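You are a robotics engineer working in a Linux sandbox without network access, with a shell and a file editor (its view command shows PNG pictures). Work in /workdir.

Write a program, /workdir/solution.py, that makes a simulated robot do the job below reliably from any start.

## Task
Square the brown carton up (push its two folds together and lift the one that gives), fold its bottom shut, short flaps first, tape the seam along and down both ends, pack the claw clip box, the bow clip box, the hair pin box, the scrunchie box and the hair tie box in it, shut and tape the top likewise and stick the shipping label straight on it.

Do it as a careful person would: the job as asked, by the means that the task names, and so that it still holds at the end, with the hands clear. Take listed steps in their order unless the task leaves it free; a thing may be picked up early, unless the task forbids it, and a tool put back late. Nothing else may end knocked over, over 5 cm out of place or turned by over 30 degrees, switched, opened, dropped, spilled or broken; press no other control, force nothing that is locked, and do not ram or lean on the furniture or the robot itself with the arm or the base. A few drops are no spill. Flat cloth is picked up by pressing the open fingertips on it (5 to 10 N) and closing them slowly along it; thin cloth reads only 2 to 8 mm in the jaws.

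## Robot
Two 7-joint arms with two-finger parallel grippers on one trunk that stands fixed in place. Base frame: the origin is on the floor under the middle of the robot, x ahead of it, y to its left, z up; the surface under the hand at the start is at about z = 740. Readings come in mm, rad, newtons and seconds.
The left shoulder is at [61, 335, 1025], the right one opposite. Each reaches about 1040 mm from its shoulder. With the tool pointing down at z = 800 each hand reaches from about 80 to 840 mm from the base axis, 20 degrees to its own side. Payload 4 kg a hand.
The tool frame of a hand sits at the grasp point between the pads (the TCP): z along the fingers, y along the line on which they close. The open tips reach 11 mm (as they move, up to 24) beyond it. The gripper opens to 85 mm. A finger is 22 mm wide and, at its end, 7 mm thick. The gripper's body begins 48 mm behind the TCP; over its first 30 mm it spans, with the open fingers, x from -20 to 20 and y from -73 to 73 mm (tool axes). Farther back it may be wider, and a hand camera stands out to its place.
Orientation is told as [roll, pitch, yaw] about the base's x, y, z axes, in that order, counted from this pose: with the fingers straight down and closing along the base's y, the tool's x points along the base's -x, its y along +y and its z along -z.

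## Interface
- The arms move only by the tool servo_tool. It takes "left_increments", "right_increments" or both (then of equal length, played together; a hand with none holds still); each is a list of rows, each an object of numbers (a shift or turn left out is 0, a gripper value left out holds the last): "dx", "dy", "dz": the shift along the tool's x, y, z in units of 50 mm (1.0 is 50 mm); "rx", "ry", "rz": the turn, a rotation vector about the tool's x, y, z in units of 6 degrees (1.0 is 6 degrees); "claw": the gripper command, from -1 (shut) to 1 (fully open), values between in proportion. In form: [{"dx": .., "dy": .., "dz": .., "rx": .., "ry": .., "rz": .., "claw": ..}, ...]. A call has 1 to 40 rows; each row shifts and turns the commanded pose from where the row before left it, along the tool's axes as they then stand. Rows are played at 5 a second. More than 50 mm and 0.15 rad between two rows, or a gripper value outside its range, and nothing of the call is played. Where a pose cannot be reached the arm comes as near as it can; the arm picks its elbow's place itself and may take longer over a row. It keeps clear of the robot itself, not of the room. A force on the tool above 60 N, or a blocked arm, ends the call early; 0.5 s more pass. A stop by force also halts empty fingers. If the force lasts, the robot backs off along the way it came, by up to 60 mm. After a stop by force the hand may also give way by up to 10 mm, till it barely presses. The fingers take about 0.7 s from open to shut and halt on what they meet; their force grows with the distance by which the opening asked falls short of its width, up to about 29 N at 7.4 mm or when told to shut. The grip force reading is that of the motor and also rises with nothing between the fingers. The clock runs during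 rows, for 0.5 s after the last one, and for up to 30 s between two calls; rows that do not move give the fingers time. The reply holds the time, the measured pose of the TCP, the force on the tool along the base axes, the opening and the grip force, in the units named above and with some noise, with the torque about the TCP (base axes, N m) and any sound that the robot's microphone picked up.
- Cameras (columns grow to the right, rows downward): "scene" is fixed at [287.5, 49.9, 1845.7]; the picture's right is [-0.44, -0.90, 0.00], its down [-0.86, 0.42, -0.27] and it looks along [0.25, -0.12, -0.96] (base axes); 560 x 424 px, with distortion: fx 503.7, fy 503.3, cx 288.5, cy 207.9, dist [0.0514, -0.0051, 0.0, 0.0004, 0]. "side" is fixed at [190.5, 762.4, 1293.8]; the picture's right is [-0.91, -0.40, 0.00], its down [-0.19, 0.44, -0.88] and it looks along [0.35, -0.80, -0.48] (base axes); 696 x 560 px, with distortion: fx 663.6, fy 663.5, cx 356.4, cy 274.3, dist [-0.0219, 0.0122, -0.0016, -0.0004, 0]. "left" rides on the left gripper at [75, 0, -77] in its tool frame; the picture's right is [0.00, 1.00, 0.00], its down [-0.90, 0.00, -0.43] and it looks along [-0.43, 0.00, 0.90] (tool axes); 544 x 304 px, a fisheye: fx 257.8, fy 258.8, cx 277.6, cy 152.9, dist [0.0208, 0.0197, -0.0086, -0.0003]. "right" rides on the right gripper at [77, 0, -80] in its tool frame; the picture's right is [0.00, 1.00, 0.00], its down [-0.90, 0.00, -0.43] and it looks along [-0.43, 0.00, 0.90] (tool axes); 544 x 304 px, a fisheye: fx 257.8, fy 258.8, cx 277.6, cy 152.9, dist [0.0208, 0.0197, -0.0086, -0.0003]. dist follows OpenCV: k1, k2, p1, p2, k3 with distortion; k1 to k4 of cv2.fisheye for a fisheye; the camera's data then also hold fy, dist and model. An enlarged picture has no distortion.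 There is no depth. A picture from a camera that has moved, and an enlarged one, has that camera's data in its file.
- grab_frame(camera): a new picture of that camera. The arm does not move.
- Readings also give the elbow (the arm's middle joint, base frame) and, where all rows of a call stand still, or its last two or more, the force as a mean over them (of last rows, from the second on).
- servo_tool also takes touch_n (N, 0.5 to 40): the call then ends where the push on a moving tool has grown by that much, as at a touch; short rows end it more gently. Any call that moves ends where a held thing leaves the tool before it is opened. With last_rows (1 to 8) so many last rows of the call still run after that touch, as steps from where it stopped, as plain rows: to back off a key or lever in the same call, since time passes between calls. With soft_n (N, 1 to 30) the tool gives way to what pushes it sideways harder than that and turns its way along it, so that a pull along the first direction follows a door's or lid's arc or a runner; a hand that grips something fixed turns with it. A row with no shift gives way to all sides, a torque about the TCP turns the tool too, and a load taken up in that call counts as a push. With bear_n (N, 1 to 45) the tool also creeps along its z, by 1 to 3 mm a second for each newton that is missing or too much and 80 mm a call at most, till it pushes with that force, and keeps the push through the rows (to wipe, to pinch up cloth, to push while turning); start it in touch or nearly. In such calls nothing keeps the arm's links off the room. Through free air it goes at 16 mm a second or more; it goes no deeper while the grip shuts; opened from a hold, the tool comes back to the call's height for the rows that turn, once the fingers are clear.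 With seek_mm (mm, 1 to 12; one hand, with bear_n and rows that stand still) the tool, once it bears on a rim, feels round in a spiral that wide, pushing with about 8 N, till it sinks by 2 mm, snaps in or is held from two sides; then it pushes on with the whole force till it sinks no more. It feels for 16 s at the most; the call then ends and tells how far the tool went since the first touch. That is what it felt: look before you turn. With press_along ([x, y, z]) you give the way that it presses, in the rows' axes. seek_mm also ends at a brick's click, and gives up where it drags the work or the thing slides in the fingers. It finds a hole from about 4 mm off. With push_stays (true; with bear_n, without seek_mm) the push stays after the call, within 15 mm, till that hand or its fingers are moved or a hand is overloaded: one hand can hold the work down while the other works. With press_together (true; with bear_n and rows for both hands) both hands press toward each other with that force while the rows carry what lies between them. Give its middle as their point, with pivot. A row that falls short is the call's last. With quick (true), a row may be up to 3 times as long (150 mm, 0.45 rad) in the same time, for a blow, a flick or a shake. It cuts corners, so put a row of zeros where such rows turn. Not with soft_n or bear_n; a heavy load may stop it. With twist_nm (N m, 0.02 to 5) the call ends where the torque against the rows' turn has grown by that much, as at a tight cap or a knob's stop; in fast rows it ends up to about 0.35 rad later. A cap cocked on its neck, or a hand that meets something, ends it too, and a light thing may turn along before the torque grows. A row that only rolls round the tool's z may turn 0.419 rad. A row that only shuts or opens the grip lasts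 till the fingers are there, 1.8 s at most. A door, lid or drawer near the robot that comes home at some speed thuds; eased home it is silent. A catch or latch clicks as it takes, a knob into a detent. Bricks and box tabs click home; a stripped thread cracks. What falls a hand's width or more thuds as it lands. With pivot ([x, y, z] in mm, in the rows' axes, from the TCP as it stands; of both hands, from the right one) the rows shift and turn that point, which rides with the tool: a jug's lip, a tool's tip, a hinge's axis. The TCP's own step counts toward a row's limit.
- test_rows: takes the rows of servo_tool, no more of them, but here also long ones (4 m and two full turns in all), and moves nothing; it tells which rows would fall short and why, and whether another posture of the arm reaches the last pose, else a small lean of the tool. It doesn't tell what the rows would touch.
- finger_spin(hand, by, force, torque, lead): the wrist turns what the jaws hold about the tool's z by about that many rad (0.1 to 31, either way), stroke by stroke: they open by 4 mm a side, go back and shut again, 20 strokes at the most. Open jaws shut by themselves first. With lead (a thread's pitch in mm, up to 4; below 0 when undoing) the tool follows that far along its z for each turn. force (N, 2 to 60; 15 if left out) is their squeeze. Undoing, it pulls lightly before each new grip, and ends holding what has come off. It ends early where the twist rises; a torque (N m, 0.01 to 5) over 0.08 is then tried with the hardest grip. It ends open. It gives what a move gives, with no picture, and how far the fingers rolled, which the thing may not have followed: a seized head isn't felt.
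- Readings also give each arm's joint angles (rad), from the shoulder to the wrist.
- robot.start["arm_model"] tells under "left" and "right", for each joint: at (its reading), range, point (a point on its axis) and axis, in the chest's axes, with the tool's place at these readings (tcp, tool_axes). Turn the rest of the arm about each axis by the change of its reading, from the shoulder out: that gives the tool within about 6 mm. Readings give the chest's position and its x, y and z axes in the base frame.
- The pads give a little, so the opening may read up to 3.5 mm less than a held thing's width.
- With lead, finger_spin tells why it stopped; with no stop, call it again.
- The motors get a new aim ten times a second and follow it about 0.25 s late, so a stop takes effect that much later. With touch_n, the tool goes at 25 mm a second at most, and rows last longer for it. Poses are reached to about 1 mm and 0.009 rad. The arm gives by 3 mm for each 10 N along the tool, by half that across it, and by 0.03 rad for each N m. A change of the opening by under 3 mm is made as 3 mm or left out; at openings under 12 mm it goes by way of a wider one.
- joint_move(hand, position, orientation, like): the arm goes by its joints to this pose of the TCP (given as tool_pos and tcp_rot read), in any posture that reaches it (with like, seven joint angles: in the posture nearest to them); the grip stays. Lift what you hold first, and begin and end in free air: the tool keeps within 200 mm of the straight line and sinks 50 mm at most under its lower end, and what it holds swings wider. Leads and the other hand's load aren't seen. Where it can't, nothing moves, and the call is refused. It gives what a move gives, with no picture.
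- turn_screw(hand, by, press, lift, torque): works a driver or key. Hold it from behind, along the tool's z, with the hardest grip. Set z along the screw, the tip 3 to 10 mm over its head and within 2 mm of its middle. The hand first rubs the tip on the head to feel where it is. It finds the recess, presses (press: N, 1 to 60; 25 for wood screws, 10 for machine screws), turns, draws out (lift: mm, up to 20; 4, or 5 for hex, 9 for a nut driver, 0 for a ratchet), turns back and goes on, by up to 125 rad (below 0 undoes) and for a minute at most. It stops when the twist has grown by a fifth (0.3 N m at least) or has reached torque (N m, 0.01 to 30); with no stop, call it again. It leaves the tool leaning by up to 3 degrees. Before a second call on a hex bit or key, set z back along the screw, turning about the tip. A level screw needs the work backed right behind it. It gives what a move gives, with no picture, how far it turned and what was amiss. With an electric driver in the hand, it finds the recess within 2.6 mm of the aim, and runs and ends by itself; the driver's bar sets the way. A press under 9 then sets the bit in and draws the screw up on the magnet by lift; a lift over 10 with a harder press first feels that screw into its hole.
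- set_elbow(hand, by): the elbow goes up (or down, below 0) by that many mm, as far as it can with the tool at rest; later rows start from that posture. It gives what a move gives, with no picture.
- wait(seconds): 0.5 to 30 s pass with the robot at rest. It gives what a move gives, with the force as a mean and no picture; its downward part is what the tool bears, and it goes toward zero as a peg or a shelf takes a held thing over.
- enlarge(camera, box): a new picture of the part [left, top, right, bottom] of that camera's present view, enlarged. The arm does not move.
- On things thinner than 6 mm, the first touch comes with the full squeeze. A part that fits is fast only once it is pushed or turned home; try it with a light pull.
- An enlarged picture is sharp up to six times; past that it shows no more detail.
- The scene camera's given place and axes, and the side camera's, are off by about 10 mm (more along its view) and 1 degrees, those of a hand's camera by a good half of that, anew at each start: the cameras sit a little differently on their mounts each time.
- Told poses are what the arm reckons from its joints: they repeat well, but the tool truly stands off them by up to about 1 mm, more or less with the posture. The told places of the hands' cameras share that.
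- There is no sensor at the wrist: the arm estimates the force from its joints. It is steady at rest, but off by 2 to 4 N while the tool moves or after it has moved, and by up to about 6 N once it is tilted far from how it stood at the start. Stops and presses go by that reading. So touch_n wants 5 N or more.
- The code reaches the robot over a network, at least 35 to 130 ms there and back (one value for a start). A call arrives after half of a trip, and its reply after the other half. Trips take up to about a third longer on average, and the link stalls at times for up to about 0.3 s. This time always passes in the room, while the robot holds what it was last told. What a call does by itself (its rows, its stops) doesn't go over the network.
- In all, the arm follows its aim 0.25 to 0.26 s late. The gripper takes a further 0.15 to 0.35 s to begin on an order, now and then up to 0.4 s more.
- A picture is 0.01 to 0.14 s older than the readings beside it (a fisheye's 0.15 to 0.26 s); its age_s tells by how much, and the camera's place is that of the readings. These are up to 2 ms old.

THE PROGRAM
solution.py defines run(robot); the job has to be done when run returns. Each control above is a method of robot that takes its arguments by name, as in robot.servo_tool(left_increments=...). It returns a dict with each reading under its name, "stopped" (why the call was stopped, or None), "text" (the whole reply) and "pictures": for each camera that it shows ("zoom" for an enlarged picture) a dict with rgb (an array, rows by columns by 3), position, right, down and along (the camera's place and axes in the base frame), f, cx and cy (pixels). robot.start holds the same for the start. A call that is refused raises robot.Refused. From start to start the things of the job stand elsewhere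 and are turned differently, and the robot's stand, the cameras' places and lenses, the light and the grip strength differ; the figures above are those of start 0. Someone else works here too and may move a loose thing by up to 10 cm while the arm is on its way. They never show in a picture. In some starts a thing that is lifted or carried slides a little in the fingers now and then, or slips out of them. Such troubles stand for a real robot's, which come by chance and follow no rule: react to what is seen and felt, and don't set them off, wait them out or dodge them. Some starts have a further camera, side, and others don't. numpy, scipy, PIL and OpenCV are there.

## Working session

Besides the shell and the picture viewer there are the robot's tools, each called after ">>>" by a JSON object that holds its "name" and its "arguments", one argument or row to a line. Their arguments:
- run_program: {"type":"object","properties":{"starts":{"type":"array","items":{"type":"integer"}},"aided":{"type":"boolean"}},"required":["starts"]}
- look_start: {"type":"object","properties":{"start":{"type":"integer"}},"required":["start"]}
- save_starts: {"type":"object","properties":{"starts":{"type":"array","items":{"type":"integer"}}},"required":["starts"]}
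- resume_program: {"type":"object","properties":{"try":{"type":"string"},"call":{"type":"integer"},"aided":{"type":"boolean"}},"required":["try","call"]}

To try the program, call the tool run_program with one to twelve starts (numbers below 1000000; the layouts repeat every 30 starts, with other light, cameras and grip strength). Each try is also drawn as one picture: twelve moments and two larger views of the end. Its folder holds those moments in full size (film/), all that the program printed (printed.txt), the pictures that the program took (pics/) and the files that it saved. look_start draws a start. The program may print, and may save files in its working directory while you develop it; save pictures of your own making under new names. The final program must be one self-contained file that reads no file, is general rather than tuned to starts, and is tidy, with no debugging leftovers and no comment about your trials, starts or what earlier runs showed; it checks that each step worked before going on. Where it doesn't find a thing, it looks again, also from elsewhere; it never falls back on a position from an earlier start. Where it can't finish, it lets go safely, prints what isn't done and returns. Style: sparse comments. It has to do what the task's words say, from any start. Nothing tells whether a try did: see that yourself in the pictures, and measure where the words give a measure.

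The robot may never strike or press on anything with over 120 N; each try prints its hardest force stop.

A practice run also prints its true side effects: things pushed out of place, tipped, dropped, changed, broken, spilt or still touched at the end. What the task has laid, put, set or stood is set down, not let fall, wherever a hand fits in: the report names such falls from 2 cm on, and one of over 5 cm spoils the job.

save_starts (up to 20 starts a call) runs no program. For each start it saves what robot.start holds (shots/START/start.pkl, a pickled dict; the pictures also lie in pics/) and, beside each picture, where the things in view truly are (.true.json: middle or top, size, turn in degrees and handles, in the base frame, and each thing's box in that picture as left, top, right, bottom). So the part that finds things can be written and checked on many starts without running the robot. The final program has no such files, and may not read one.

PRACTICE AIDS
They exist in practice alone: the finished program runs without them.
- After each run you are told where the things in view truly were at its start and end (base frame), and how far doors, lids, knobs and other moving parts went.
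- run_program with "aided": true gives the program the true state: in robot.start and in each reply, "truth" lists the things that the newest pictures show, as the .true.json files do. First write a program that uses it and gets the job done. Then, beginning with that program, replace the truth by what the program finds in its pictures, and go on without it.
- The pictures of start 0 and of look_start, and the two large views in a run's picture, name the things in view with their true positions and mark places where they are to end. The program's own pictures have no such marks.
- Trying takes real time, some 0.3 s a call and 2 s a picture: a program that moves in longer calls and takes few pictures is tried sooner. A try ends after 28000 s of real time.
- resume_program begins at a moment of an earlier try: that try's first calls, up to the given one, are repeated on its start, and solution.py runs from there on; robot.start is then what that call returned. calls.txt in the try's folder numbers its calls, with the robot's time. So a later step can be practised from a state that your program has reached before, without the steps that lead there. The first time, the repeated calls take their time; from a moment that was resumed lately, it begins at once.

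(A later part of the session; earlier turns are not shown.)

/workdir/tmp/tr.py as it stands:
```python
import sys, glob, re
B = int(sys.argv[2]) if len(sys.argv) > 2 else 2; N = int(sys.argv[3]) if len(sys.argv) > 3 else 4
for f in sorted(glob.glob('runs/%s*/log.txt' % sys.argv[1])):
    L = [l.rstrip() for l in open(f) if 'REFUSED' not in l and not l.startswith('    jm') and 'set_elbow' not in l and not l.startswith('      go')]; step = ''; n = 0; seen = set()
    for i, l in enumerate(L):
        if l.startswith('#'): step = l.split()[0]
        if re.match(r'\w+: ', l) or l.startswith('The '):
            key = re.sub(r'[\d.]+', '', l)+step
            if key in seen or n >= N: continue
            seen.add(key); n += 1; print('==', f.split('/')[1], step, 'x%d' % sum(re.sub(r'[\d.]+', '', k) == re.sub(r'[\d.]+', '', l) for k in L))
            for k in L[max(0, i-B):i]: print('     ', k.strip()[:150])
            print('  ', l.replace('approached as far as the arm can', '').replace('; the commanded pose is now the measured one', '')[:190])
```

>>> {"name": "run_program", "arguments": {
  "starts": [118,122,67,98,99,126,121,135,131,134],
  "aided": true
}}

```text
start 118: the program ran to its end; ended at 1686 s after 878 calls; force stops 0; side effects: none; picture: runs/075_start118/film.png
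truly, at the start (base frame, mm): brown carton middle [463.0, 78.0, 742.0], turned -111.0 degrees; claw clip box middle [361.0, -255.0, 761.0], turned 10.0 degrees; brown carton inside top [426.0, 92.0, 818.0], turned -111.0 degrees; bow clip box middle [458.0, -243.0, 757.0], turned 5.0 degrees; hair pin box middle [366.0, -323.0, 754.0], turned 6.0 degrees; scrunchie box middle [479.0, -345.0, 761.0], turned 12.0 degrees; hair tie box middle [377.0, -386.0, 758.0], turned 9.0 degrees; shipping label middle [486.0, 503.0, 815.0], turned -102.0 degrees; brown carton left wall middle [473.0, 106.0, 748.0], turned to 2.0 degrees (shut 90.0, open 0.0); brown carton left bottom flap middle [399.0, 134.0, 748.0], turned to 0.0 degrees (shut 90.0, open 0.0); white order tray middle [418.0, -314.0, 747.0], turned 8.0 degrees; brown carton front bottom flap middle [384.0, 108.0, 742.0], turned to 0.0 degrees (shut 90.0, open 0.0); brown carton left top flap middle [548.0, 78.0, 748.0], turned to 0.0 degrees (shut 90.0, open 0.0); brown carton front top flap middle [541.0, 48.0, 742.0], turned to 0.0 degrees (shut 90.0, open 0.0); brown carton back wall middle [410.0, -62.0, 751.0], turned to 178.0 degrees (shut 90.0, open 0.0); brown carton back bottom flap middle [331.0, -33.0, 751.0], turned to 0.0 degrees (shut 90.0, open 0.0)
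truly, at the end (base frame, mm): brown carton middle [526.0, -47.0, 788.0], turned -132.0 degrees; claw clip box middle [485.0, -15.0, 761.0], turned 138.0 degrees; brown carton inside top [468.0, 5.0, 748.0], turned -132.0 degrees; bow clip box middle [487.0, -16.0, 790.0], turned 138.0 degrees; hair pin box middle [437.0, 28.0, 757.0], turned 48.0 degrees; scrunchie box middle [433.0, 32.0, 784.0], turned 48.0 degrees; hair tie box middle [468.0, 2.0, 817.0], turned 138.0 degrees; shipping label middle [436.0, 23.0, 835.0], turned -41.0 degrees; blue tape gun middle [460.0, 333.0, 769.0], turned 2.0 degrees; white order tray middle [418.0, -314.0, 747.0], turned 8.0 degrees; label feeder middle [520.0, 496.0, 793.0], turned -102.0 degrees; brown carton right top flap middle [419.0, -48.0, 829.0], turned to 89.8 degrees (shut 90.0, open 0.0); brown carton left top flap middle [513.0, 53.0, 827.0], turned to 93.6 degrees (shut 90.0, open 0.0); brown carton right wall middle [395.0, -77.0, 787.0], turned to 87.5 degrees (shut 90.0, open 0.0); brown carton back top flap middle [435.0, 26.0, 833.0], turned to 90.1 degrees (shut 90.0, open 0.0); brown carton front top flap middle [497.0, -21.0, 833.0], turned to 90.2 degrees (shut 90.0, open 0.0)
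truly, parts that move: brown carton left wall turns from 90 (shut) to 0 (open) degrees: 2 at the start, 2 to 90.7 on the way, 87.5 at the end; brown carton left bottom flap turns from 90 (shut) to 0 (open) degrees: 0 at the start, 0 to 155.6 on the way, 89.7 at the end; brown carton front bottom flap turns from 90 (shut) to 0 (open) degrees: 0 at the start, 0 to 90.3 on the way, 89.9 at the end; brown carton left top flap turns from 90 (shut) to 0 (open) degrees: 0 at the start, 0 to 154.3 on the way, 93.6 at the end; brown carton front top flap turns from 90 (shut) to 0 (open) degrees: 0 at the start, -60.8 to 90.3 on the way, 90.2 at the end; brown carton back wall turns from 90 (shut) to 0 (open) degrees: 178 at the start, 47.7 to 178 on the way, 92.5 at the end; brown carton back bottom flap turns from 90 (shut) to 0 (open) degrees: 0 at the start, 0 to 90.3 on the way, 89.9 at the end; brown carton back top flap turns from 90 (shut) to 0 (open) degrees: 0 at the start, -49.7 to 90.2 on the way, 90.1 at the end
RESULT 1495 s real, 1 troubles: tape_seam: stopped (left hand): the held thing left the tool; the comm

start 122: the program ran to its end; ended at 998 s after 567 calls; force stops 0; side effects: none; picture: runs/075_start122/film.png
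truly, at the start (base frame, mm): brown carton middle [441.0, -56.0, 742.0], turned -131.0 degrees; claw clip box middle [390.0, -412.0, 761.0], turned 58.0 degrees; brown carton inside top [411.0, -30.0, 818.0], turned -131.0 degrees; bow clip box middle [446.0, -331.0, 757.0], turned 53.0 degrees; hair pin box middle [445.0, -453.0, 754.0], turned 54.0 degrees; scrunchie box middle [536.0, -384.0, 761.0], turned 60.0 degrees; hair tie box middle [499.0, -487.0, 758.0], turned 57.0 degrees; shipping label middle [471.0, 407.0, 815.0], turned -112.0 degrees; brown carton left bottom flap middle [400.0, 19.0, 748.0], turned to 0.0 degrees (shut 90.0, open 0.0); brown carton front bottom flap middle [378.0, -1.0, 742.0], turned to 0.0 degrees (shut 90.0, open 0.0); brown carton left wall middle [461.0, -33.0, 748.0], turned to 2.0 degrees (shut 90.0, open 0.0); brown carton back bottom flap middle [280.0, -115.0, 751.0], turned to 0.0 degrees (shut 90.0, open 0.0); blue tape gun middle [418.0, 235.0, 769.0], turned 0.0 degrees; brown carton left top flap middle [522.0, -85.0, 748.0], turned to 0.0 degrees (shut 90.0, open 0.0); white order tray middle [472.0, -408.0, 747.0], turned 56.0 degrees; brown carton back wall middle [344.0, -170.0, 751.0], turned to 178.0 degrees (shut 90.0, open 0.0)
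truly, at the end (base frame, mm): brown carton middle [318.0, -27.0, 742.0], turned -82.0 degrees; claw clip box middle [401.0, -412.0, 761.0], turned 54.0 degrees; brown carton inside top [279.0, -33.0, 818.0], turned -82.0 degrees; bow clip box middle [462.0, -335.0, 757.0], turned 49.0 degrees; hair pin box middle [452.0, -456.0, 754.0], turned 50.0 degrees; scrunchie box middle [548.0, -394.0, 761.0], turned 56.0 degrees; hair tie box middle [504.0, -494.0, 758.0], turned 53.0 degrees; shipping label middle [471.0, 407.0, 815.0], turned -112.0 degrees; label feeder middle [503.0, 394.0, 793.0], turned -112.0 degrees; blue tape gun middle [418.0, 235.0, 769.0], turned 0.0 degrees; white order tray middle [483.0, -414.0, 747.0], turned 52.0 degrees; brown carton back top flap middle [423.0, -163.0, 751.0], turned to 0.0 degrees (shut 90.0, open 0.0); brown carton back wall middle [340.0, -175.0, 751.0], turned to 178.0 degrees (shut 90.0, open 0.0); brown carton right bottom flap middle [265.0, -217.0, 744.0], turned to -0.0 degrees (shut 90.0, open 0.0)
truly, parts that move: brown carton left bottom flap turns from 90 (shut) to 0 (open) degrees: 0 at the start, 0 to 0.4 on the way, 0.3 at the end; brown carton front bottom flap turns from 90 (shut) to 0 (open) degrees: 0 at the start, 0 to 0 on the way, 0 at the end; brown carton left wall turns from 90 (shut) to 0 (open) degrees: 2 at the start, 2 to 2 on the way, 2 at the end; brown carton back bottom flap turns from 90 (shut) to 0 (open) degrees: 0 at the start, 0 to 0 on the way, 0 at the end; brown carton left top flap turns from 90 (shut) to 0 (open) degrees: 0 at the start, 0 to 0 on the way, 0 at the end; brown carton back wall turns from 90 (shut) to 0 (open) degrees: 178 at the start, 178 to 178 on the way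, 178 at the end; brown carton front top flap turns from 90 (shut) to 0 (open) degrees: 0 at the start, 0 to 0 on the way, 0 at the end; brown carton back top flap turns from 90 (shut) to 0 (open) degrees: 0 at the start, 0 to 0 on the way, 0 at the end
Not done: square the carton up, turn it bottom up, fold the short bottom flaps, fold the long bottom flaps, tape the bottom, stand it upright, spread the top flaps, pack the claw clip box, pack the bow clip box, pack the hair pin box, pack the scrunchie box, pack the hair tie box, fold the short top flaps, fold the long top flaps, tape the top, stick the label on, clear the hands
RESULT 798 s real, 7 troubles: square_up: no room beside the folds; square_up: no room beside the folds; square_up: no room beside the folds; square_up: no room beside the folds

start 67: the program ran to its end; ended at 1555 s after 769 calls; force stops 0; side effects: none; picture: runs/075_start67/film.png
truly, at the start (base frame, mm): brown carton middle [469.0, 49.0, 742.0], turned -96.0 degrees; claw clip box middle [562.0, -418.0, 761.0], turned -171.0 degrees; brown carton inside top [430.0, 54.0, 818.0], turned -96.0 degrees; bow clip box middle [464.0, -428.0, 757.0], turned -176.0 degrees; hair pin box middle [557.0, -350.0, 754.0], turned -175.0 degrees; scrunchie box middle [446.0, -326.0, 761.0], turned -169.0 degrees; hair tie box middle [548.0, -287.0, 758.0], turned -172.0 degrees; shipping label middle [531.0, 478.0, 815.0], turned -97.0 degrees; brown carton left top flap middle [552.0, 70.0, 748.0], turned to 0.0 degrees (shut 90.0, open 0.0); brown carton left wall middle [472.0, 79.0, 748.0], turned to 2.0 degrees (shut 90.0, open 0.0); brown carton front top flap middle [552.0, 40.0, 742.0], turned to 0.0 degrees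 (shut 90.0, open 0.0); white order tray middle [506.0, -358.0, 747.0], turned -173.0 degrees; brown carton left bottom flap middle [393.0, 88.0, 748.0], turned to 0.0 degrees (shut 90.0, open 0.0); brown carton front bottom flap middle [386.0, 59.0, 742.0], turned to 0.0 degrees (shut 90.0, open 0.0); brown carton back wall middle [452.0, -100.0, 751.0], turned to 178.0 degrees (shut 90.0, open 0.0); brown carton back top flap middle [535.0, -109.0, 751.0], turned to 0.0 degrees (shut 90.0, open 0.0)
truly, at the end (base frame, mm): brown carton middle [554.0, -70.0, 788.0], turned -137.0 degrees; claw clip box middle [518.0, -39.0, 761.0], turned -46.0 degrees; brown carton inside top [501.0, -14.0, 748.0], turned -137.0 degrees; bow clip box middle [519.0, -38.0, 790.0], turned -47.0 degrees; hair pin box middle [470.0, 12.0, 757.0], turned -136.0 degrees; scrunchie box middle [469.0, 13.0, 784.0], turned -137.0 degrees; hair tie box middle [501.0, -21.0, 817.0], turned -46.0 degrees; shipping label middle [471.0, 8.0, 835.0], turned -45.0 degrees; blue tape gun middle [523.0, 298.0, 769.0], turned -4.0 degrees; white order tray middle [508.0, -354.0, 747.0], turned -174.0 degrees; brown carton right top flap middle [448.0, -62.0, 828.0], turned to 91.3 degrees (shut 90.0, open 0.0); label feeder middle [565.0, 474.0, 793.0], turned -97.0 degrees; brown carton right wall middle [421.0, -89.0, 787.0], turned to 87.7 degrees (shut 90.0, open 0.0); brown carton front top flap middle [528.0, -42.0, 833.0], turned to 90.1 degrees (shut 90.0, open 0.0); brown carton back top flap middle [470.0, 10.0, 833.0], turned to 90.0 degrees (shut 90.0, open 0.0); brown carton left top flap middle [550.0, 30.0, 827.0], turned to 93.4 degrees (shut 90.0, open 0.0)
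truly, parts that move: brown carton left top flap turns from 90 (shut) to 0 (open) degrees: 0 at the start, 0 to 154 on the way, 93.4 at the end; brown carton left wall turns from 90 (shut) to 0 (open) degrees: 2 at the start, 2 to 91 on the way, 87.7 at the end; brown carton front top flap turns from 90 (shut) to 0 (open) degrees: 0 at the start, -50.7 to 90.2 on the way, 90.1 at the end; brown carton left bottom flap turns from 90 (shut) to 0 (open) degrees: 0 at the start, 0 to 153.5 on the way, 89.7 at the end; brown carton front bottom flap turns from 90 (shut) to 0 (open) degrees: 0 at the start, 0 to 90.2 on the way, 90 at the end; brown carton back wall turns from 90 (shut) to 0 (open) degrees: 178 at the start, 48.2 to 178 on the way, 92.3 at the end; brown carton back top flap turns from 90 (shut) to 0 (open) degrees: 0 at the start, -59.1 to 90.1 on the way, 90 at the end; brown carton right bottom flap turns from 90 (shut) to 0 (open) degrees: -0 at the start, -0 to 149.1 on the way, 89.7 at the end
RESULT 1446 s real, 0 troubles:

start 98: the program ran to its end; ended at 1786 s after 864 calls; force stops 0; side effects: none; picture: runs/075_start98/film.png
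truly, at the start (base frame, mm): claw clip box middle [478.0, -246.0, 761.0], turned -33.0 degrees; brown carton inside top [508.0, 113.0, 818.0], turned -104.0 degrees; bow clip box middle [557.0, -304.0, 757.0], turned -38.0 degrees; hair pin box middle [436.0, -300.0, 754.0], turned -37.0 degrees; scrunchie box middle [503.0, -392.0, 761.0], turned -31.0 degrees; hair tie box middle [401.0, -353.0, 758.0], turned -34.0 degrees; shipping label middle [541.0, 439.0, 815.0], turned -91.0 degrees; brown carton left bottom flap middle [476.0, 152.0, 748.0], turned to 0.0 degrees (shut 90.0, open 0.0); brown carton left wall middle [554.0, 132.0, 748.0], turned to 2.0 degrees (shut 90.0, open 0.0); blue tape gun middle [474.0, 300.0, 769.0], turned -1.0 degrees; white order tray middle [479.0, -328.0, 747.0], turned -35.0 degrees; brown carton front bottom flap middle [465.0, 123.0, 742.0], turned to 0.0 degrees (shut 90.0, open 0.0); brown carton left top flap middle [631.0, 113.0, 748.0], turned to 0.0 degrees (shut 90.0, open 0.0); brown carton front top flap middle [628.0, 82.0, 742.0], turned to 0.0 degrees (shut 90.0, open 0.0); brown carton back bottom flap middle [428.0, -22.0, 751.0], turned to 0.0 degrees (shut 90.0, open 0.0); brown carton back wall middle [510.0, -42.0, 751.0], turned to 178.0 degrees (shut 90.0, open 0.0)
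truly, at the end (base frame, mm): brown carton middle [532.0, -42.0, 787.0], turned -140.0 degrees; claw clip box middle [500.0, -8.0, 761.0], turned 130.0 degrees; brown carton inside top [483.0, 17.0, 748.0], turned -140.0 degrees; bow clip box middle [501.0, -11.0, 790.0], turned 130.0 degrees; hair pin box middle [457.0, 46.0, 757.0], turned -141.0 degrees; scrunchie box middle [454.0, 49.0, 784.0], turned 39.0 degrees; hair tie box middle [483.0, 13.0, 817.0], turned 130.0 degrees; shipping label middle [457.0, 40.0, 835.0], turned -49.0 degrees; blue tape gun middle [473.0, 303.0, 769.0], turned 0.0 degrees; white order tray middle [479.0, -328.0, 747.0], turned -35.0 degrees; label feeder middle [575.0, 438.0, 793.0], turned -91.0 degrees; brown carton back top flap middle [454.0, 43.0, 833.0], turned to 90.1 degrees (shut 90.0, open 0.0); brown carton left top flap middle [535.0, 58.0, 828.0], turned to 91.6 degrees (shut 90.0, open 0.0); brown carton back wall middle [430.0, 72.0, 787.0], turned to 92.4 degrees (shut 90.0, open 0.0); brown carton left wall middle [563.0, 83.0, 787.0], turned to 87.6 degrees (shut 90.0, open 0.0); brown carton front top flap middle [508.0, -13.0, 833.0], turned to 90.0 degrees (shut 90.0, open 0.0)
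truly, parts that move: brown carton left bottom flap turns from 90 (shut) to 0 (open) degrees: 0 at the start, 0 to 151.2 on the way, 89.7 at the end; brown carton left wall turns from 90 (shut) to 0 (open) degrees: 2 at the start, 2 to 90.9 on the way, 87.6 at the end; brown carton front bottom flap turns from 90 (shut) to 0 (open) degrees: 0 at the start, 0 to 90.4 on the way, 90 at the end; brown carton left top flap turns from 90 (shut) to 0 (open) degrees: 0 at the start, 0 to 151.2 on the way, 91.6 at the end; brown carton front top flap turns from 90 (shut) to 0 (open) degrees: 0 at the start, -60.5 to 90.1 on the way, 90 at the end; brown carton back bottom flap turns from 90 (shut) to 0 (open) degrees: 0 at the start, 0 to 90.4 on the way, 90 at the end; brown carton back wall turns from 90 (shut) to 0 (open) degrees: 178 at the start, 48.1 to 178 on the way, 92.4 at the end; brown carton right wall turns from 90 (shut) to 0 (open) degrees: 2 at the start, 2 to 131.9 on the way, 87.6 at the end
RESULT 1563 s real, 1 troubles: turn_to: the left arm has no clear way

start 99: the program ran to its end; ended at 1639 s after 809 calls; force stops 0; side effects: none; picture: runs/075_start99/film.png
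truly, at the start (base frame, mm): brown carton middle [488.0, 5.0, 742.0], turned -91.0 degrees; claw clip box middle [539.0, -319.0, 761.0], turned -9.0 degrees; brown carton inside top [449.0, 5.0, 818.0], turned -91.0 degrees; bow clip box middle [635.0, -339.0, 757.0], turned -14.0 degrees; hair pin box middle [522.0, -385.0, 754.0], turned -13.0 degrees; scrunchie box middle [621.0, -443.0, 761.0], turned -7.0 degrees; hair tie box middle [512.0, -448.0, 758.0], turned -10.0 degrees; shipping label middle [480.0, 457.0, 815.0], turned -100.0 degrees; white order tray middle [574.0, -393.0, 747.0], turned -11.0 degrees; brown carton right top flap middle [565.0, -177.0, 744.0], turned to -0.0 degrees (shut 90.0, open 0.0); brown carton right wall middle [485.0, -175.0, 744.0], turned to 2.0 degrees (shut 90.0, open 0.0); brown carton back top flap middle [570.0, -147.0, 751.0], turned to 0.0 degrees (shut 90.0, open 0.0); brown carton back wall middle [486.0, -145.0, 751.0], turned to 178.0 degrees (shut 90.0, open 0.0); brown carton right bottom flap middle [405.0, -174.0, 744.0], turned to -0.0 degrees (shut 90.0, open 0.0); brown carton left top flap middle [569.0, 33.0, 748.0], turned to 0.0 degrees (shut 90.0, open 0.0); brown carton left wall middle [489.0, 35.0, 748.0], turned to 2.0 degrees (shut 90.0, open 0.0)
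truly, at the end (base frame, mm): brown carton middle [555.0, -111.0, 788.0], turned -132.0 degrees; claw clip box middle [518.0, -82.0, 761.0], turned 138.0 degrees; brown carton inside top [498.0, -59.0, 748.0], turned -132.0 degrees; bow clip box middle [519.0, -83.0, 790.0], turned 138.0 degrees; hair pin box middle [466.0, -34.0, 757.0], turned 48.0 degrees; scrunchie box middle [463.0, -31.0, 784.0], turned 48.0 degrees; hair tie box middle [500.0, -65.0, 817.0], turned 138.0 degrees; shipping label middle [463.0, -42.0, 835.0], turned -41.0 degrees; blue tape gun middle [448.0, 280.0, 769.0], turned -2.0 degrees; label feeder middle [513.0, 451.0, 793.0], turned -100.0 degrees; brown carton right top flap middle [449.0, -111.0, 828.0], turned to 91.4 degrees (shut 90.0, open 0.0); white order tray middle [574.0, -393.0, 747.0], turned -11.0 degrees; brown carton right wall middle [424.0, -140.0, 787.0], turned to 87.8 degrees (shut 90.0, open 0.0); brown carton front top flap middle [526.0, -85.0, 833.0], turned to 90.2 degrees (shut 90.0, open 0.0); brown carton back top flap middle [465.0, -37.0, 833.0], turned to 90.1 degrees (shut 90.0, open 0.0)
truly, parts that move: brown carton right top flap turns from 90 (shut) to 0 (open) degrees: -0 at the start, -0 to 150.9 on the way, 91.4 at the end; brown carton right wall turns from 90 (shut) to 0 (open) degrees: 2 at the start, 2 to 132 on the way, 87.8 at the end; brown carton back top flap turns from 90 (shut) to 0 (open) degrees: 0 at the start, -60.3 to 90.1 on the way, 90.1 at the end; brown carton back wall turns from 90 (shut) to 0 (open) degrees: 178 at the start, 48 to 178 on the way, 92.2 at the end; brown carton right bottom flap turns from 90 (shut) to 0 (open) degrees: -0 at the start, -0 to 153.5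 on the way, 89.7 at the end; brown carton left top flap turns from 90 (shut) to 0 (open) degrees: 0 at the start, 0 to 152 on the way, 92 at the end; brown carton left wall turns from 90 (shut) to 0 (open) degrees: 2 at the start, 2 to 90.2 on the way, 87.8 at the end; brown carton front top flap turns from 90 (shut) to 0 (open) degrees: 0 at the start, -51.4 to 90.3 on the way, 90.2 at the end
RESULT 1482 s real, 0 troubles:

start 126: the program ran to its end; ended at 1824 s after 906 calls; force stops 0; side effects: none; picture: runs/075_start126/film.png
truly, at the start (base frame, mm): brown carton middle [460.0, 4.0, 742.0], turned -62.0 degrees; claw clip box middle [459.0, -417.0, 761.0], turned 47.0 degrees; brown carton inside top [425.0, -14.0, 818.0], turned -62.0 degrees; bow clip box middle [529.0, -349.0, 757.0], turned 42.0 degrees; hair pin box middle [504.0, -468.0, 754.0], turned 43.0 degrees; scrunchie box middle [607.0, -418.0, 761.0], turned 49.0 degrees; hair tie box middle [551.0, -512.0, 758.0], turned 46.0 degrees; shipping label middle [502.0, 393.0, 815.0], turned -65.0 degrees; white order tray middle [539.0, -430.0, 747.0], turned 45.0 degrees; brown carton left top flap middle [517.0, 68.0, 748.0], turned to 0.0 degrees (shut 90.0, open 0.0); brown carton front top flap middle [535.0, 43.0, 742.0], turned to 0.0 degrees (shut 90.0, open 0.0); brown carton left wall middle [446.0, 31.0, 748.0], turned to 2.0 degrees (shut 90.0, open 0.0); blue tape gun middle [440.0, 233.0, 769.0], turned 4.0 degrees; carton leaflet middle [773.0, 50.0, 873.0], turned -86.0 degrees; brown carton left bottom flap middle [376.0, -6.0, 748.0], turned to 0.0 degrees (shut 90.0, open 0.0); brown carton back top flap middle [604.0, -90.0, 751.0], turned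 to 0.0 degrees (shut 90.0, open 0.0)
truly, at the end (base frame, mm): brown carton middle [550.0, -61.0, 788.0], turned -101.0 degrees; claw clip box middle [501.0, -56.0, 761.0], turned 169.0 degrees; brown carton inside top [474.0, -46.0, 748.0], turned -101.0 degrees; bow clip box middle [505.0, -57.0, 790.0], turned 169.0 degrees; hair pin box middle [431.0, -42.0, 757.0], turned 79.0 degrees; scrunchie box middle [429.0, -42.0, 784.0], turned 79.0 degrees; hair tie box middle [480.0, -52.0, 817.0], turned 169.0 degrees; shipping label middle [435.0, -48.0, 835.0], turned -10.0 degrees; blue tape gun middle [434.0, 229.0, 769.0], turned 4.0 degrees; label feeder middle [533.0, 407.0, 793.0], turned -65.0 degrees; white order tray middle [539.0, -430.0, 747.0], turned 45.0 degrees; brown carton right top flap middle [459.0, -116.0, 828.0], turned to 91.8 degrees (shut 90.0, open 0.0); brown carton right wall middle [453.0, -153.0, 787.0], turned to 87.9 degrees (shut 90.0, open 0.0); brown carton left top flap middle [488.0, 19.0, 828.0], turned to 91.2 degrees (shut 90.0, open 0.0); brown carton left wall middle [494.0, 56.0, 787.0], turned to 87.9 degrees (shut 90.0, open 0.0)
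truly, parts that move: brown carton left top flap turns from 90 (shut) to 0 (open) degrees: 0 at the start, 0 to 150.6 on the way, 91.2 at the end; brown carton front top flap turns from 90 (shut) to 0 (open) degrees: 0 at the start, -56.1 to 90.1 on the way, 90 at the end; brown carton left wall turns from 90 (shut) to 0 (open) degrees: 2 at the start, 2 to 90.6 on the way, 87.9 at the end; brown carton left bottom flap turns from 90 (shut) to 0 (open) degrees: 0 at the start, 0 to 144.9 on the way, 89.7 at the end; brown carton back top flap turns from 90 (shut) to 0 (open) degrees: 0 at the start, -55.5 to 90.1 on the way, 90 at the end; brown carton front bottom flap turns from 90 (shut) to 0 (open) degrees: 0 at the start, 0 to 90.3 on the way, 89.9 at the end; brown carton back wall turns from 90 (shut) to 0 (open) degrees: 178 at the start, 47.5 to 178 on the way, 92.1 at the end; brown carton back bottom flap turns from 90 (shut) to 0 (open) degrees: 0 at the start, 0 to 90.3 on the way, 89.9 at the end
RESULT 1583 s real, 1 troubles: square_up: no room beside the folds

start 121: the program ran to its end; ended at 1608 s after 771 calls; force stops 0; side effects: none; picture: runs/075_start121/film.png
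truly, at the start (base frame, mm): brown carton middle [383.0, -13.0, 742.0], turned -76.0 degrees; claw clip box middle [394.0, -438.0, 761.0], turned 43.0 degrees; brown carton inside top [345.0, -23.0, 818.0], turned -76.0 degrees; bow clip box middle [470.0, -375.0, 757.0], turned 38.0 degrees; hair pin box middle [436.0, -492.0, 754.0], turned 39.0 degrees; scrunchie box middle [542.0, -450.0, 761.0], turned 45.0 degrees; hair tie box middle [479.0, -539.0, 758.0], turned 42.0 degrees; shipping label middle [467.0, 376.0, 815.0], turned -100.0 degrees; brown carton left wall middle [376.0, 16.0, 748.0], turned to 2.0 degrees (shut 90.0, open 0.0); brown carton left bottom flap middle [298.0, -3.0, 748.0], turned to 0.0 degrees (shut 90.0, open 0.0); brown carton left top flap middle [454.0, 35.0, 748.0], turned to 0.0 degrees (shut 90.0, open 0.0); brown carton front bottom flap middle [302.0, -33.0, 742.0], turned to 0.0 degrees (shut 90.0, open 0.0); white order tray middle [474.0, -456.0, 747.0], turned 41.0 degrees; brown carton front top flap middle [464.0, 7.0, 742.0], turned to 0.0 degrees (shut 90.0, open 0.0); brown carton back wall middle [419.0, -159.0, 751.0], turned to 178.0 degrees (shut 90.0, open 0.0); brown carton back bottom flap middle [337.0, -179.0, 751.0], turned to 0.0 degrees (shut 90.0, open 0.0)
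truly, at the end (base frame, mm): brown carton middle [532.0, -163.0, 787.0], turned -121.0 degrees; claw clip box middle [486.0, -142.0, 761.0], turned 149.0 degrees; brown carton inside top [466.0, -124.0, 748.0], turned -121.0 degrees; bow clip box middle [491.0, -143.0, 791.0], turned 149.0 degrees; hair pin box middle [435.0, -109.0, 757.0], turned -121.0 degrees; scrunchie box middle [425.0, -104.0, 784.0], turned 59.0 degrees; hair tie box middle [467.0, -129.0, 817.0], turned 149.0 degrees; shipping label middle [432.0, -113.0, 836.0], turned -30.0 degrees; label feeder middle [501.0, 371.0, 793.0], turned -100.0 degrees; brown carton right top flap middle [429.0, -185.0, 829.0], turned to 89.7 degrees (shut 90.0, open 0.0); blue tape gun middle [412.0, 193.0, 769.0], turned -6.0 degrees; brown carton right wall middle [410.0, -218.0, 787.0], turned to 87.5 degrees (shut 90.0, open 0.0); white order tray middle [474.0, -456.0, 747.0], turned 41.0 degrees; brown carton front top flap middle [500.0, -143.0, 834.0], turned to 89.1 degrees (shut 90.0, open 0.0); brown carton back top flap middle [430.0, -109.0, 833.0], turned to 89.5 degrees (shut 90.0, open 0.0); brown carton left top flap middle [501.0, -68.0, 826.0], turned to 95.3 degrees (shut 90.0, open 0.0)
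truly, parts that move: brown carton left wall turns from 90 (shut) to 0 (open) degrees: 2 at the start, 2 to 90.4 on the way, 87.5 at the end; brown carton left bottom flap turns from 90 (shut) to 0 (open) degrees: 0 at the start, 0 to 146.2 on the way, 89.7 at the end; brown carton left top flap turns from 90 (shut) to 0 (open) degrees: 0 at the start, 0 to 157.1 on the way, 95.3 at the end; brown carton front bottom flap turns from 90 (shut) to 0 (open) degrees: 0 at the start, 0 to 90.3 on the way, 90 at the end; brown carton front top flap turns from 90 (shut) to 0 (open) degrees: 0 at the start, -61.1 to 89.2 on the way, 89.1 at the end; brown carton back wall turns from 90 (shut) to 0 (open) degrees: 178 at the start, 49 to 178 on the way, 92.5 at the end; brown carton back bottom flap turns from 90 (shut) to 0 (open) degrees: 0 at the start, 0 to 90.3 on the way, 90 at the end; brown carton back top flap turns from 90 (shut) to 0 (open) degrees: 0 at the start, -49.1 to 89.5 on the way, 89.5 at the end
RESULT 1473 s real, 0 troubles:

start 135: the program ran to its end; ended at 1706 s after 850 calls; force stops 2, the hardest at 76 N; side effects: none; picture: runs/075_start135/film.png
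truly, at the start (base frame, mm): brown carton middle [444.0, -99.0, 742.0], turned -100.0 degrees; claw clip box middle [323.0, -484.0, 761.0], turned 43.0 degrees; brown carton inside top [405.0, -92.0, 818.0], turned -100.0 degrees; bow clip box middle [399.0, -421.0, 757.0], turned 38.0 degrees; hair pin box middle [364.0, -538.0, 754.0], turned 39.0 degrees; scrunchie box middle [471.0, -497.0, 761.0], turned 45.0 degrees; hair tie box middle [407.0, -585.0, 758.0], turned 42.0 degrees; shipping label middle [437.0, 361.0, 815.0], turned -93.0 degrees; brown carton left bottom flap middle [371.0, -56.0, 748.0], turned to 0.0 degrees (shut 90.0, open 0.0); brown carton front bottom flap middle [362.0, -85.0, 742.0], turned to 0.0 degrees (shut 90.0, open 0.0); brown carton left wall middle [449.0, -69.0, 748.0], turned to 2.0 degrees (shut 90.0, open 0.0); white order tray middle [402.0, -503.0, 747.0], turned 41.0 degrees; brown carton left top flap middle [528.0, -82.0, 748.0], turned to 0.0 degrees (shut 90.0, open 0.0); brown carton front top flap middle [527.0, -113.0, 742.0], turned to 0.0 degrees (shut 90.0, open 0.0); brown carton back bottom flap middle [337.0, -233.0, 751.0], turned to 0.0 degrees (shut 90.0, open 0.0); brown carton back wall middle [420.0, -247.0, 751.0], turned to 178.0 degrees (shut 90.0, open 0.0)
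truly, at the end (base frame, mm): brown carton middle [554.0, -159.0, 788.0], turned -120.0 degrees; claw clip box middle [513.0, -136.0, 761.0], turned 150.0 degrees; brown carton inside top [488.0, -120.0, 748.0], turned -120.0 degrees; bow clip box middle [517.0, -137.0, 790.0], turned 150.0 degrees; hair pin box middle [453.0, -105.0, 757.0], turned -119.0 degrees; scrunchie box middle [447.0, -100.0, 784.0], turned 60.0 degrees; hair tie box middle [494.0, -126.0, 817.0], turned 150.0 degrees; shipping label middle [452.0, -108.0, 835.0], turned -30.0 degrees; label feeder middle [471.0, 360.0, 793.0], turned -93.0 degrees; brown carton right top flap middle [452.0, -181.0, 827.0], turned to 92.7 degrees (shut 90.0, open 0.0); blue tape gun middle [419.0, 198.0, 769.0], turned 9.0 degrees; brown carton right wall middle [433.0, -214.0, 787.0], turned to 88.7 degrees (shut 90.0, open 0.0); white order tray middle [402.0, -503.0, 747.0], turned 41.0 degrees; brown carton front top flap middle [521.0, -140.0, 833.0], turned to 90.2 degrees (shut 90.0, open 0.0); brown carton back top flap middle [452.0, -104.0, 833.0], turned to 90.2 degrees (shut 90.0, open 0.0); brown carton left top flap middle [522.0, -63.0, 828.0], turned to 91.6 degrees (shut 90.0, open 0.0)
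truly, parts that move: brown carton left bottom flap turns from 90 (shut) to 0 (open) degrees: 0 at the start, 0 to 158.3 on the way, 89.7 at the end; brown carton front bottom flap turns from 90 (shut) to 0 (open) degrees: 0 at the start, 0 to 90.3 on the way, 89.9 at the end; brown carton left wall turns from 90 (shut) to 0 (open) degrees: 2 at the start, 2 to 91 on the way, 88.7 at the end; brown carton left top flap turns from 90 (shut) to 0 (open) degrees: 0 at the start, 0 to 151.2 on the way, 91.6 at the end; brown carton front top flap turns from 90 (shut) to 0 (open) degrees: 0 at the start, -53.4 to 90.3 on the way, 90.2 at the end; brown carton back bottom flap turns from 90 (shut) to 0 (open) degrees: 0 at the start, 0 to 90.3 on the way, 89.9 at the end; brown carton back wall turns from 90 (shut) to 0 (open) degrees: 178 at the start, 47.4 to 178 on the way, 91.3 at the end; brown carton right wall turns from 90 (shut) to 0 (open) degrees: 2 at the start, 2 to 132.6 on the way, 88.7 at the end
RESULT 1535 s real, 3 troubles: fold_short_flaps: stopped (right hand): the force on the tool passed i; fold_short_flaps: stopped (right hand): the force on the tool passed i; fold_short_flaps: stopped (left hand): the arm was blocked; the comman

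start 131: the program ran to its end; ended at 1617 s after 794 calls; force stops 0; side effects: none; picture: runs/075_start131/film.png
truly, at the start (base frame, mm): brown carton middle [595.0, 143.0, 742.0], turned -88.0 degrees; claw clip box middle [673.0, -412.0, 761.0], turned 175.0 degrees; brown carton inside top [555.0, 141.0, 818.0], turned -88.0 degrees; bow clip box middle [576.0, -398.0, 757.0], turned 170.0 degrees; hair pin box middle [686.0, -345.0, 754.0], turned 171.0 degrees; scrunchie box middle [583.0, -294.0, 761.0], turned 177.0 degrees; hair tie box middle [691.0, -281.0, 758.0], turned 174.0 degrees; shipping label middle [651.0, 509.0, 815.0], turned -104.0 degrees; brown carton left bottom flap middle [514.0, 170.0, 748.0], turned to 0.0 degrees (shut 90.0, open 0.0); brown carton front bottom flap middle [511.0, 140.0, 742.0], turned to 0.0 degrees (shut 90.0, open 0.0); brown carton left wall middle [594.0, 173.0, 748.0], turned to 2.0 degrees (shut 90.0, open 0.0); blue tape gun middle [616.0, 334.0, 769.0], turned -1.0 degrees; brown carton left top flap middle [674.0, 175.0, 748.0], turned to 0.0 degrees (shut 90.0, open 0.0); brown carton front top flap middle [679.0, 145.0, 742.0], turned to 0.0 degrees (shut 90.0, open 0.0); brown carton right bottom flap middle [520.0, -40.0, 744.0], turned to -0.0 degrees (shut 90.0, open 0.0); brown carton back bottom flap middle [515.0, -10.0, 751.0], turned to 0.0 degrees (shut 90.0, open 0.0)
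truly, at the end (base frame, mm): brown carton middle [580.0, -50.0, 787.0], turned -137.0 degrees; claw clip box middle [547.0, -18.0, 760.0], turned -47.0 degrees; brown carton inside top [527.0, 6.0, 748.0], turned -137.0 degrees; bow clip box middle [549.0, -21.0, 790.0], turned -47.0 degrees; hair pin box middle [501.0, 32.0, 757.0], turned 43.0 degrees; scrunchie box middle [498.0, 36.0, 784.0], turned -137.0 degrees; hair tie box middle [530.0, -1.0, 817.0], turned -47.0 degrees; shipping label middle [495.0, 26.0, 835.0], turned -46.0 degrees; blue tape gun middle [608.0, 330.0, 769.0], turned 0.0 degrees; brown carton right top flap middle [474.0, -42.0, 828.0], turned to 92.0 degrees (shut 90.0, open 0.0); brown carton back top flap middle [496.0, 30.0, 833.0], turned to 90.2 degrees (shut 90.0, open 0.0); brown carton right wall middle [447.0, -69.0, 787.0], turned to 87.5 degrees (shut 90.0, open 0.0); white order tray middle [635.0, -336.0, 747.0], turned 173.0 degrees; brown carton left top flap middle [576.0, 50.0, 828.0], turned to 92.1 degrees (shut 90.0, open 0.0); brown carton back wall middle [470.0, 58.0, 788.0], turned to 92.5 degrees (shut 90.0, open 0.0); brown carton front top flap middle [554.0, -22.0, 833.0], turned to 90.2 degrees (shut 90.0, open 0.0)
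truly, parts that move: brown carton left bottom flap turns from 90 (shut) to 0 (open) degrees: 0 at the start, 0 to 146.3 on the way, 89.7 at the end; brown carton front bottom flap turns from 90 (shut) to 0 (open) degrees: 0 at the start, 0 to 90.3 on the way, 89.9 at the end; brown carton left wall turns from 90 (shut) to 0 (open) degrees: 2 at the start, 2 to 91 on the way, 87.5 at the end; brown carton left top flap turns from 90 (shut) to 0 (open) degrees: 0 at the start, 0 to 151.9 on the way, 92.1 at the end; brown carton front top flap turns from 90 (shut) to 0 (open) degrees: 0 at the start, -62.3 to 90.4 on the way, 90.2 at the end; brown carton right bottom flap turns from 90 (shut) to 0 (open) degrees: -0 at the start, -0 to 158.1 on the way, 89.7 at the end; brown carton back bottom flap turns from 90 (shut) to 0 (open) degrees: 0 at the start, 0 to 90.3 on the way, 89.9 at the end; brown carton back wall turns from 90 (shut) to 0 (open) degrees: 178 at the start, 47.9 to 178 on the way, 92.5 at the end
RESULT 1474 s real, 0 troubles:

start 134: the program ran to its end; ended at 1884 s after 913 calls; force stops 1, the hardest at 155 N; side effects: none; picture: runs/075_start134/film.png
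truly, at the start (base frame, mm): brown carton middle [505.0, 66.0, 742.0], turned -123.0 degrees; claw clip box middle [682.0, -422.0, 761.0], turned -130.0 degrees; brown carton inside top [472.0, 88.0, 818.0], turned -123.0 degrees; bow clip box middle [615.0, -493.0, 757.0], turned -135.0 degrees; hair pin box middle [635.0, -373.0, 754.0], turned -134.0 degrees; scrunchie box middle [534.0, -427.0, 761.0], turned -128.0 degrees; hair tie box middle [586.0, -331.0, 758.0], turned -131.0 degrees; shipping label middle [534.0, 466.0, 815.0], turned -80.0 degrees; brown carton left wall middle [522.0, 91.0, 748.0], turned to 2.0 degrees (shut 90.0, open 0.0); brown carton left top flap middle [589.0, 48.0, 748.0], turned to 0.0 degrees (shut 90.0, open 0.0); brown carton left bottom flap middle [455.0, 135.0, 748.0], turned to 0.0 degrees (shut 90.0, open 0.0); brown carton front top flap middle [576.0, 20.0, 742.0], turned to 0.0 degrees (shut 90.0, open 0.0); brown carton front bottom flap middle [435.0, 112.0, 742.0], turned to 0.0 degrees (shut 90.0, open 0.0); brown carton back wall middle [424.0, -60.0, 751.0], turned to 178.0 degrees (shut 90.0, open 0.0); blue tape gun middle [532.0, 293.0, 769.0], turned -3.0 degrees; brown carton back top flap middle [494.0, -105.0, 751.0], turned to 0.0 degrees (shut 90.0, open 0.0)
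truly, at the end (base frame, mm): brown carton middle [561.0, -87.0, 788.0], turned -137.0 degrees; claw clip box middle [528.0, -52.0, 761.0], turned -47.0 degrees; brown carton inside top [508.0, -31.0, 748.0], turned -137.0 degrees; bow clip box middle [528.0, -53.0, 790.0], turned -46.0 degrees; hair pin box middle [478.0, -1.0, 757.0], turned -136.0 degrees; scrunchie box middle [480.0, -1.0, 784.0], turned -47.0 degrees; hair tie box middle [512.0, -35.0, 817.0], turned -47.0 degrees; shipping label middle [480.0, -9.0, 835.0], turned -46.0 degrees; blue tape gun middle [528.0, 294.0, 769.0], turned -2.0 degrees; label feeder middle [568.0, 472.0, 793.0], turned -80.0 degrees; white order tray middle [600.0, -410.0, 747.0], turned -133.0 degrees; brown carton right top flap middle [456.0, -79.0, 827.0], turned to 93.5 degrees (shut 90.0, open 0.0); brown carton right wall middle [429.0, -105.0, 787.0], turned to 88.7 degrees (shut 90.0, open 0.0); brown carton front top flap middle [534.0, -59.0, 833.0], turned to 90.2 degrees (shut 90.0, open 0.0); brown carton back top flap middle [479.0, -5.0, 833.0], turned to 90.2 degrees (shut 90.0, open 0.0); brown carton left top flap middle [557.0, 15.0, 829.0], turned to 90.8 degrees (shut 90.0, open 0.0)
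truly, parts that move: brown carton left wall turns from 90 (shut) to 0 (open) degrees: 2 at the start, 2 to 90.3 on the way, 88.7 at the end; brown carton left top flap turns from 90 (shut) to 0 (open) degrees: 0 at the start, 0 to 150 on the way, 90.8 at the end; brown carton left bottom flap turns from 90 (shut) to 0 (open) degrees: 0 at the start, 0 to 159.2 on the way, 89.7 at the end; brown carton front top flap turns from 90 (shut) to 0 (open) degrees: 0 at the start, -53.2 to 90.2 on the way, 90.2 at the end; brown carton front bottom flap turns from 90 (shut) to 0 (open) degrees: 0 at the start, 0 to 90.3 on the way, 89.9 at the end; brown carton back wall turns from 90 (shut) to 0 (open) degrees: 178 at the start, 46.6 to 178 on the way, 91.3 at the end; brown carton back top flap turns from 90 (shut) to 0 (open) degrees: 0 at the start, -60.3 to 90.4 on the way, 90.2 at the end; brown carton right top flap turns from 90 (shut) to 0 (open) degrees: -0 at the start, -0 to 154.2 on the way, 93.5 at the end
RESULT 1698 s real, 3 troubles: square_up: no room beside the folds; spread_long_flaps: stopped (right hand): the force on the tool passed ; spread_long_flaps: a long flap does not stay open
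```

```bash
cd /workdir && python3 tmp/tr.py 075 4 40 | cut -c1-260
```

```text
== 075_start118 #5 x1
      confirm tape gun [2,-2,0] 0.96
      take_gun t=594 l[-1,-1,-4] r[-1,-1,-1] fbf=48 lbf=94 lw=87 rbf=90 | c[439,40,861] y-131 t90
      OTHER POSTURE left [-1.   0.3 -1.4  2.   0.7  0.9 -0.4] [-1.1  0.3 -1.8  1.8  1.1  1.   0. ]
      run_tape t=597 l[-1,0,2] r[0,-1,-1] bbf=50 fbf=48 lbf=94 lw=87 rbf=90 | c[439,40,861] y-131 t90
   tape_seam: stopped (left hand): the held thing left the tool
== 075_start122 #1 x7
      confirm carton [-2,-1,0] 0.96
      see_carton @22 roll 0 [338,-99] yaw -90 shear 2 flaps [0,0,-5,0] err [2,1] 0.2 true 2 [0,0,0,0] [98]
      push_folds t=226 l[-4,-1,3] r[0,-1,0] bw=178 lw=2 | c[336,-26,742] y-90 t0
      square_up t=226 l[-4,-1,3] r[0,-1,0] bw=178 lw=2 | c[336,-26,742] y-90 t0
   square_up: no room beside the folds
== 075_start126 #1 x1
      confirm carton [3,0,0] 0.98
      see_carton @22 roll 0 [475,-98] yaw -75 shear 1 flaps [-2,0,-4,-1] err [-1,-2] 0.3 true 2 [0,0,0,0] [98]
      push_folds t=236 l[-2,0,-2] r[-2,-1,2] bw=178 lw=2 | c[457,-24,742] y-75 t0
      square_up t=236 l[-2,0,-2] r[-2,-1,2] bw=178 lw=2 | c[457,-24,742] y-75 t0
   square_up: no room beside the folds
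== 075_start134 #1 x1
      confirm carton [1,-1,0] 0.98
      see_carton @22 roll 0 [441,-39] yaw -103 shear 2 flaps [-2,0,-2,-1] err [-1,1] 0.8 true 2 [0,0,0,0] [98]
      push_folds t=257 l[0,-3,0] r[1,0,-1] bw=178 lw=2 | c[459,33,742] y-104 t0
      square_up t=257 l[0,-3,0] r[1,0,-1] bw=178 lw=2 | c[459,33,742] y-104 t0
   square_up: no room beside the folds
== 075_start134 #7 x1
      OTHER POSTURE right [ 0.5  0.6  0.4  0.7  0.8  0.5 -2.2] [ 0.3  0.6  0.3  0.8  0.5  0.8 -2.1]
      STOP stopped (right hand): the force on the tool passed its limit at 155 N (the readi t=1085 [2.3, 0.7, -2.3] [-7.7, 2.6, -4.4]
      turn_carton t=1085 l[2,1,-2] r[-8,3,-4] bw=91 lbf=94 ltf=2 lw=89 rtf=2 | c[578,-29,787] y-90 t90
      spread_long_flaps t=1085 l[2,1,-2] r[-8,3,-4] bw=91 lbf=94 ltf=2 lw=89 rtf=2 | c[578,-29,787] y-90 t90
   spread_long_flaps: stopped (right hand): the force on the tool passed its limit at 155 N (the readings are from after the stop)
== 075_start134 #7 x1
      see_carton @73 roll 270 [500,-31] yaw -136 shear 89 flaps [2,2,0,1] err [-1,1] -0.2 true 89 [1,2,0,1] [95]
      confirm carton [0,0,0] 0.94
      see_carton @76+2 roll 270 [546,-77] yaw -138 shear 89 flaps [2,2,-9,-20] err [0,0] 0.1 true 89 [1,1,-9,-20] [93,93]
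      spread_long_flaps t=1174 l[-1,-3,0] r[0,-1,-3] btf=-20 bw=91 ftf=-9 ltf=1 lw=89 rbf=90 rtf=1 rw=89 | c[599,-133,787] y-138 t90
   spread_long_flaps: a long flap does not stay open
== 075_start135 #3 x2
      OTHER POSTURE right [ 0.1  0.3  0.3  1.3  1.5 -0.3 -2.2] [ 0.1  0.3  0.3  1.1  1.4 -0.1 -2.4]
      STOP stopped (right hand): the force on the tool passed its limit at 76 N (the readin t=384 [-1.6, 2.7, -1.9] [-0.7, 0.7, 1.3]
      turn_carton t=384 l[-2,3,-2] r[-1,1,1] bw=89 lw=91 | c[403,-119,861] y-91 t90
      fold_short_flaps t=384 l[-2,3,-2] r[-1,1,1] bw=89 lw=91 | c[403,-119,861] y-91 t90
   fold_short_flaps: stopped (right hand): the force on the tool passed its limit at 76 N (the readings are from after the stop)
== 075_start135 #13 x1
      #13 fold the short top flaps t=1294
      see_carton @92 roll 270 [489,-126] yaw -120 shear 88 flaps [2,0,-29,-31] err [0,-1] -0.4 true 89 [1,0,-27,-32] [90]
      STOP stopped (left hand): the arm was blocked; the commanded pose is now the measured t=1306 [-0.6, 1.8, -5.3] [-0.2, -0.3, 0.0]
      fold_short_flaps t=1306 l[-1,2,-5] r[0,0,0] btf=-32 bw=91 ftf=-27 rbf=90 rw=89 | c[556,-162,787] y-120 t90
   fold_short_flaps: stopped (left hand): the arm was blocked
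== 075_start98 #6 x1
      confirm carton [-1,-2,0] 0.97
      turn_carton t=869 l[-1,-1,-1] r[-2,-6,1] fbf=90 lbf=90 lw=88 rbf=91 rw=88 | c[492,3,895] y-89 t180
      see_carton @57 roll 180 [493,-2] yaw -89 shear 87 flaps [0,1,1,12] [96]
      turn_carton t=895 l[2,4,-1] r[2,-4,1] rbf=91 rw=88 | c[492,3,895] y-89 t180
   turn_to: the left arm has no clear way
```

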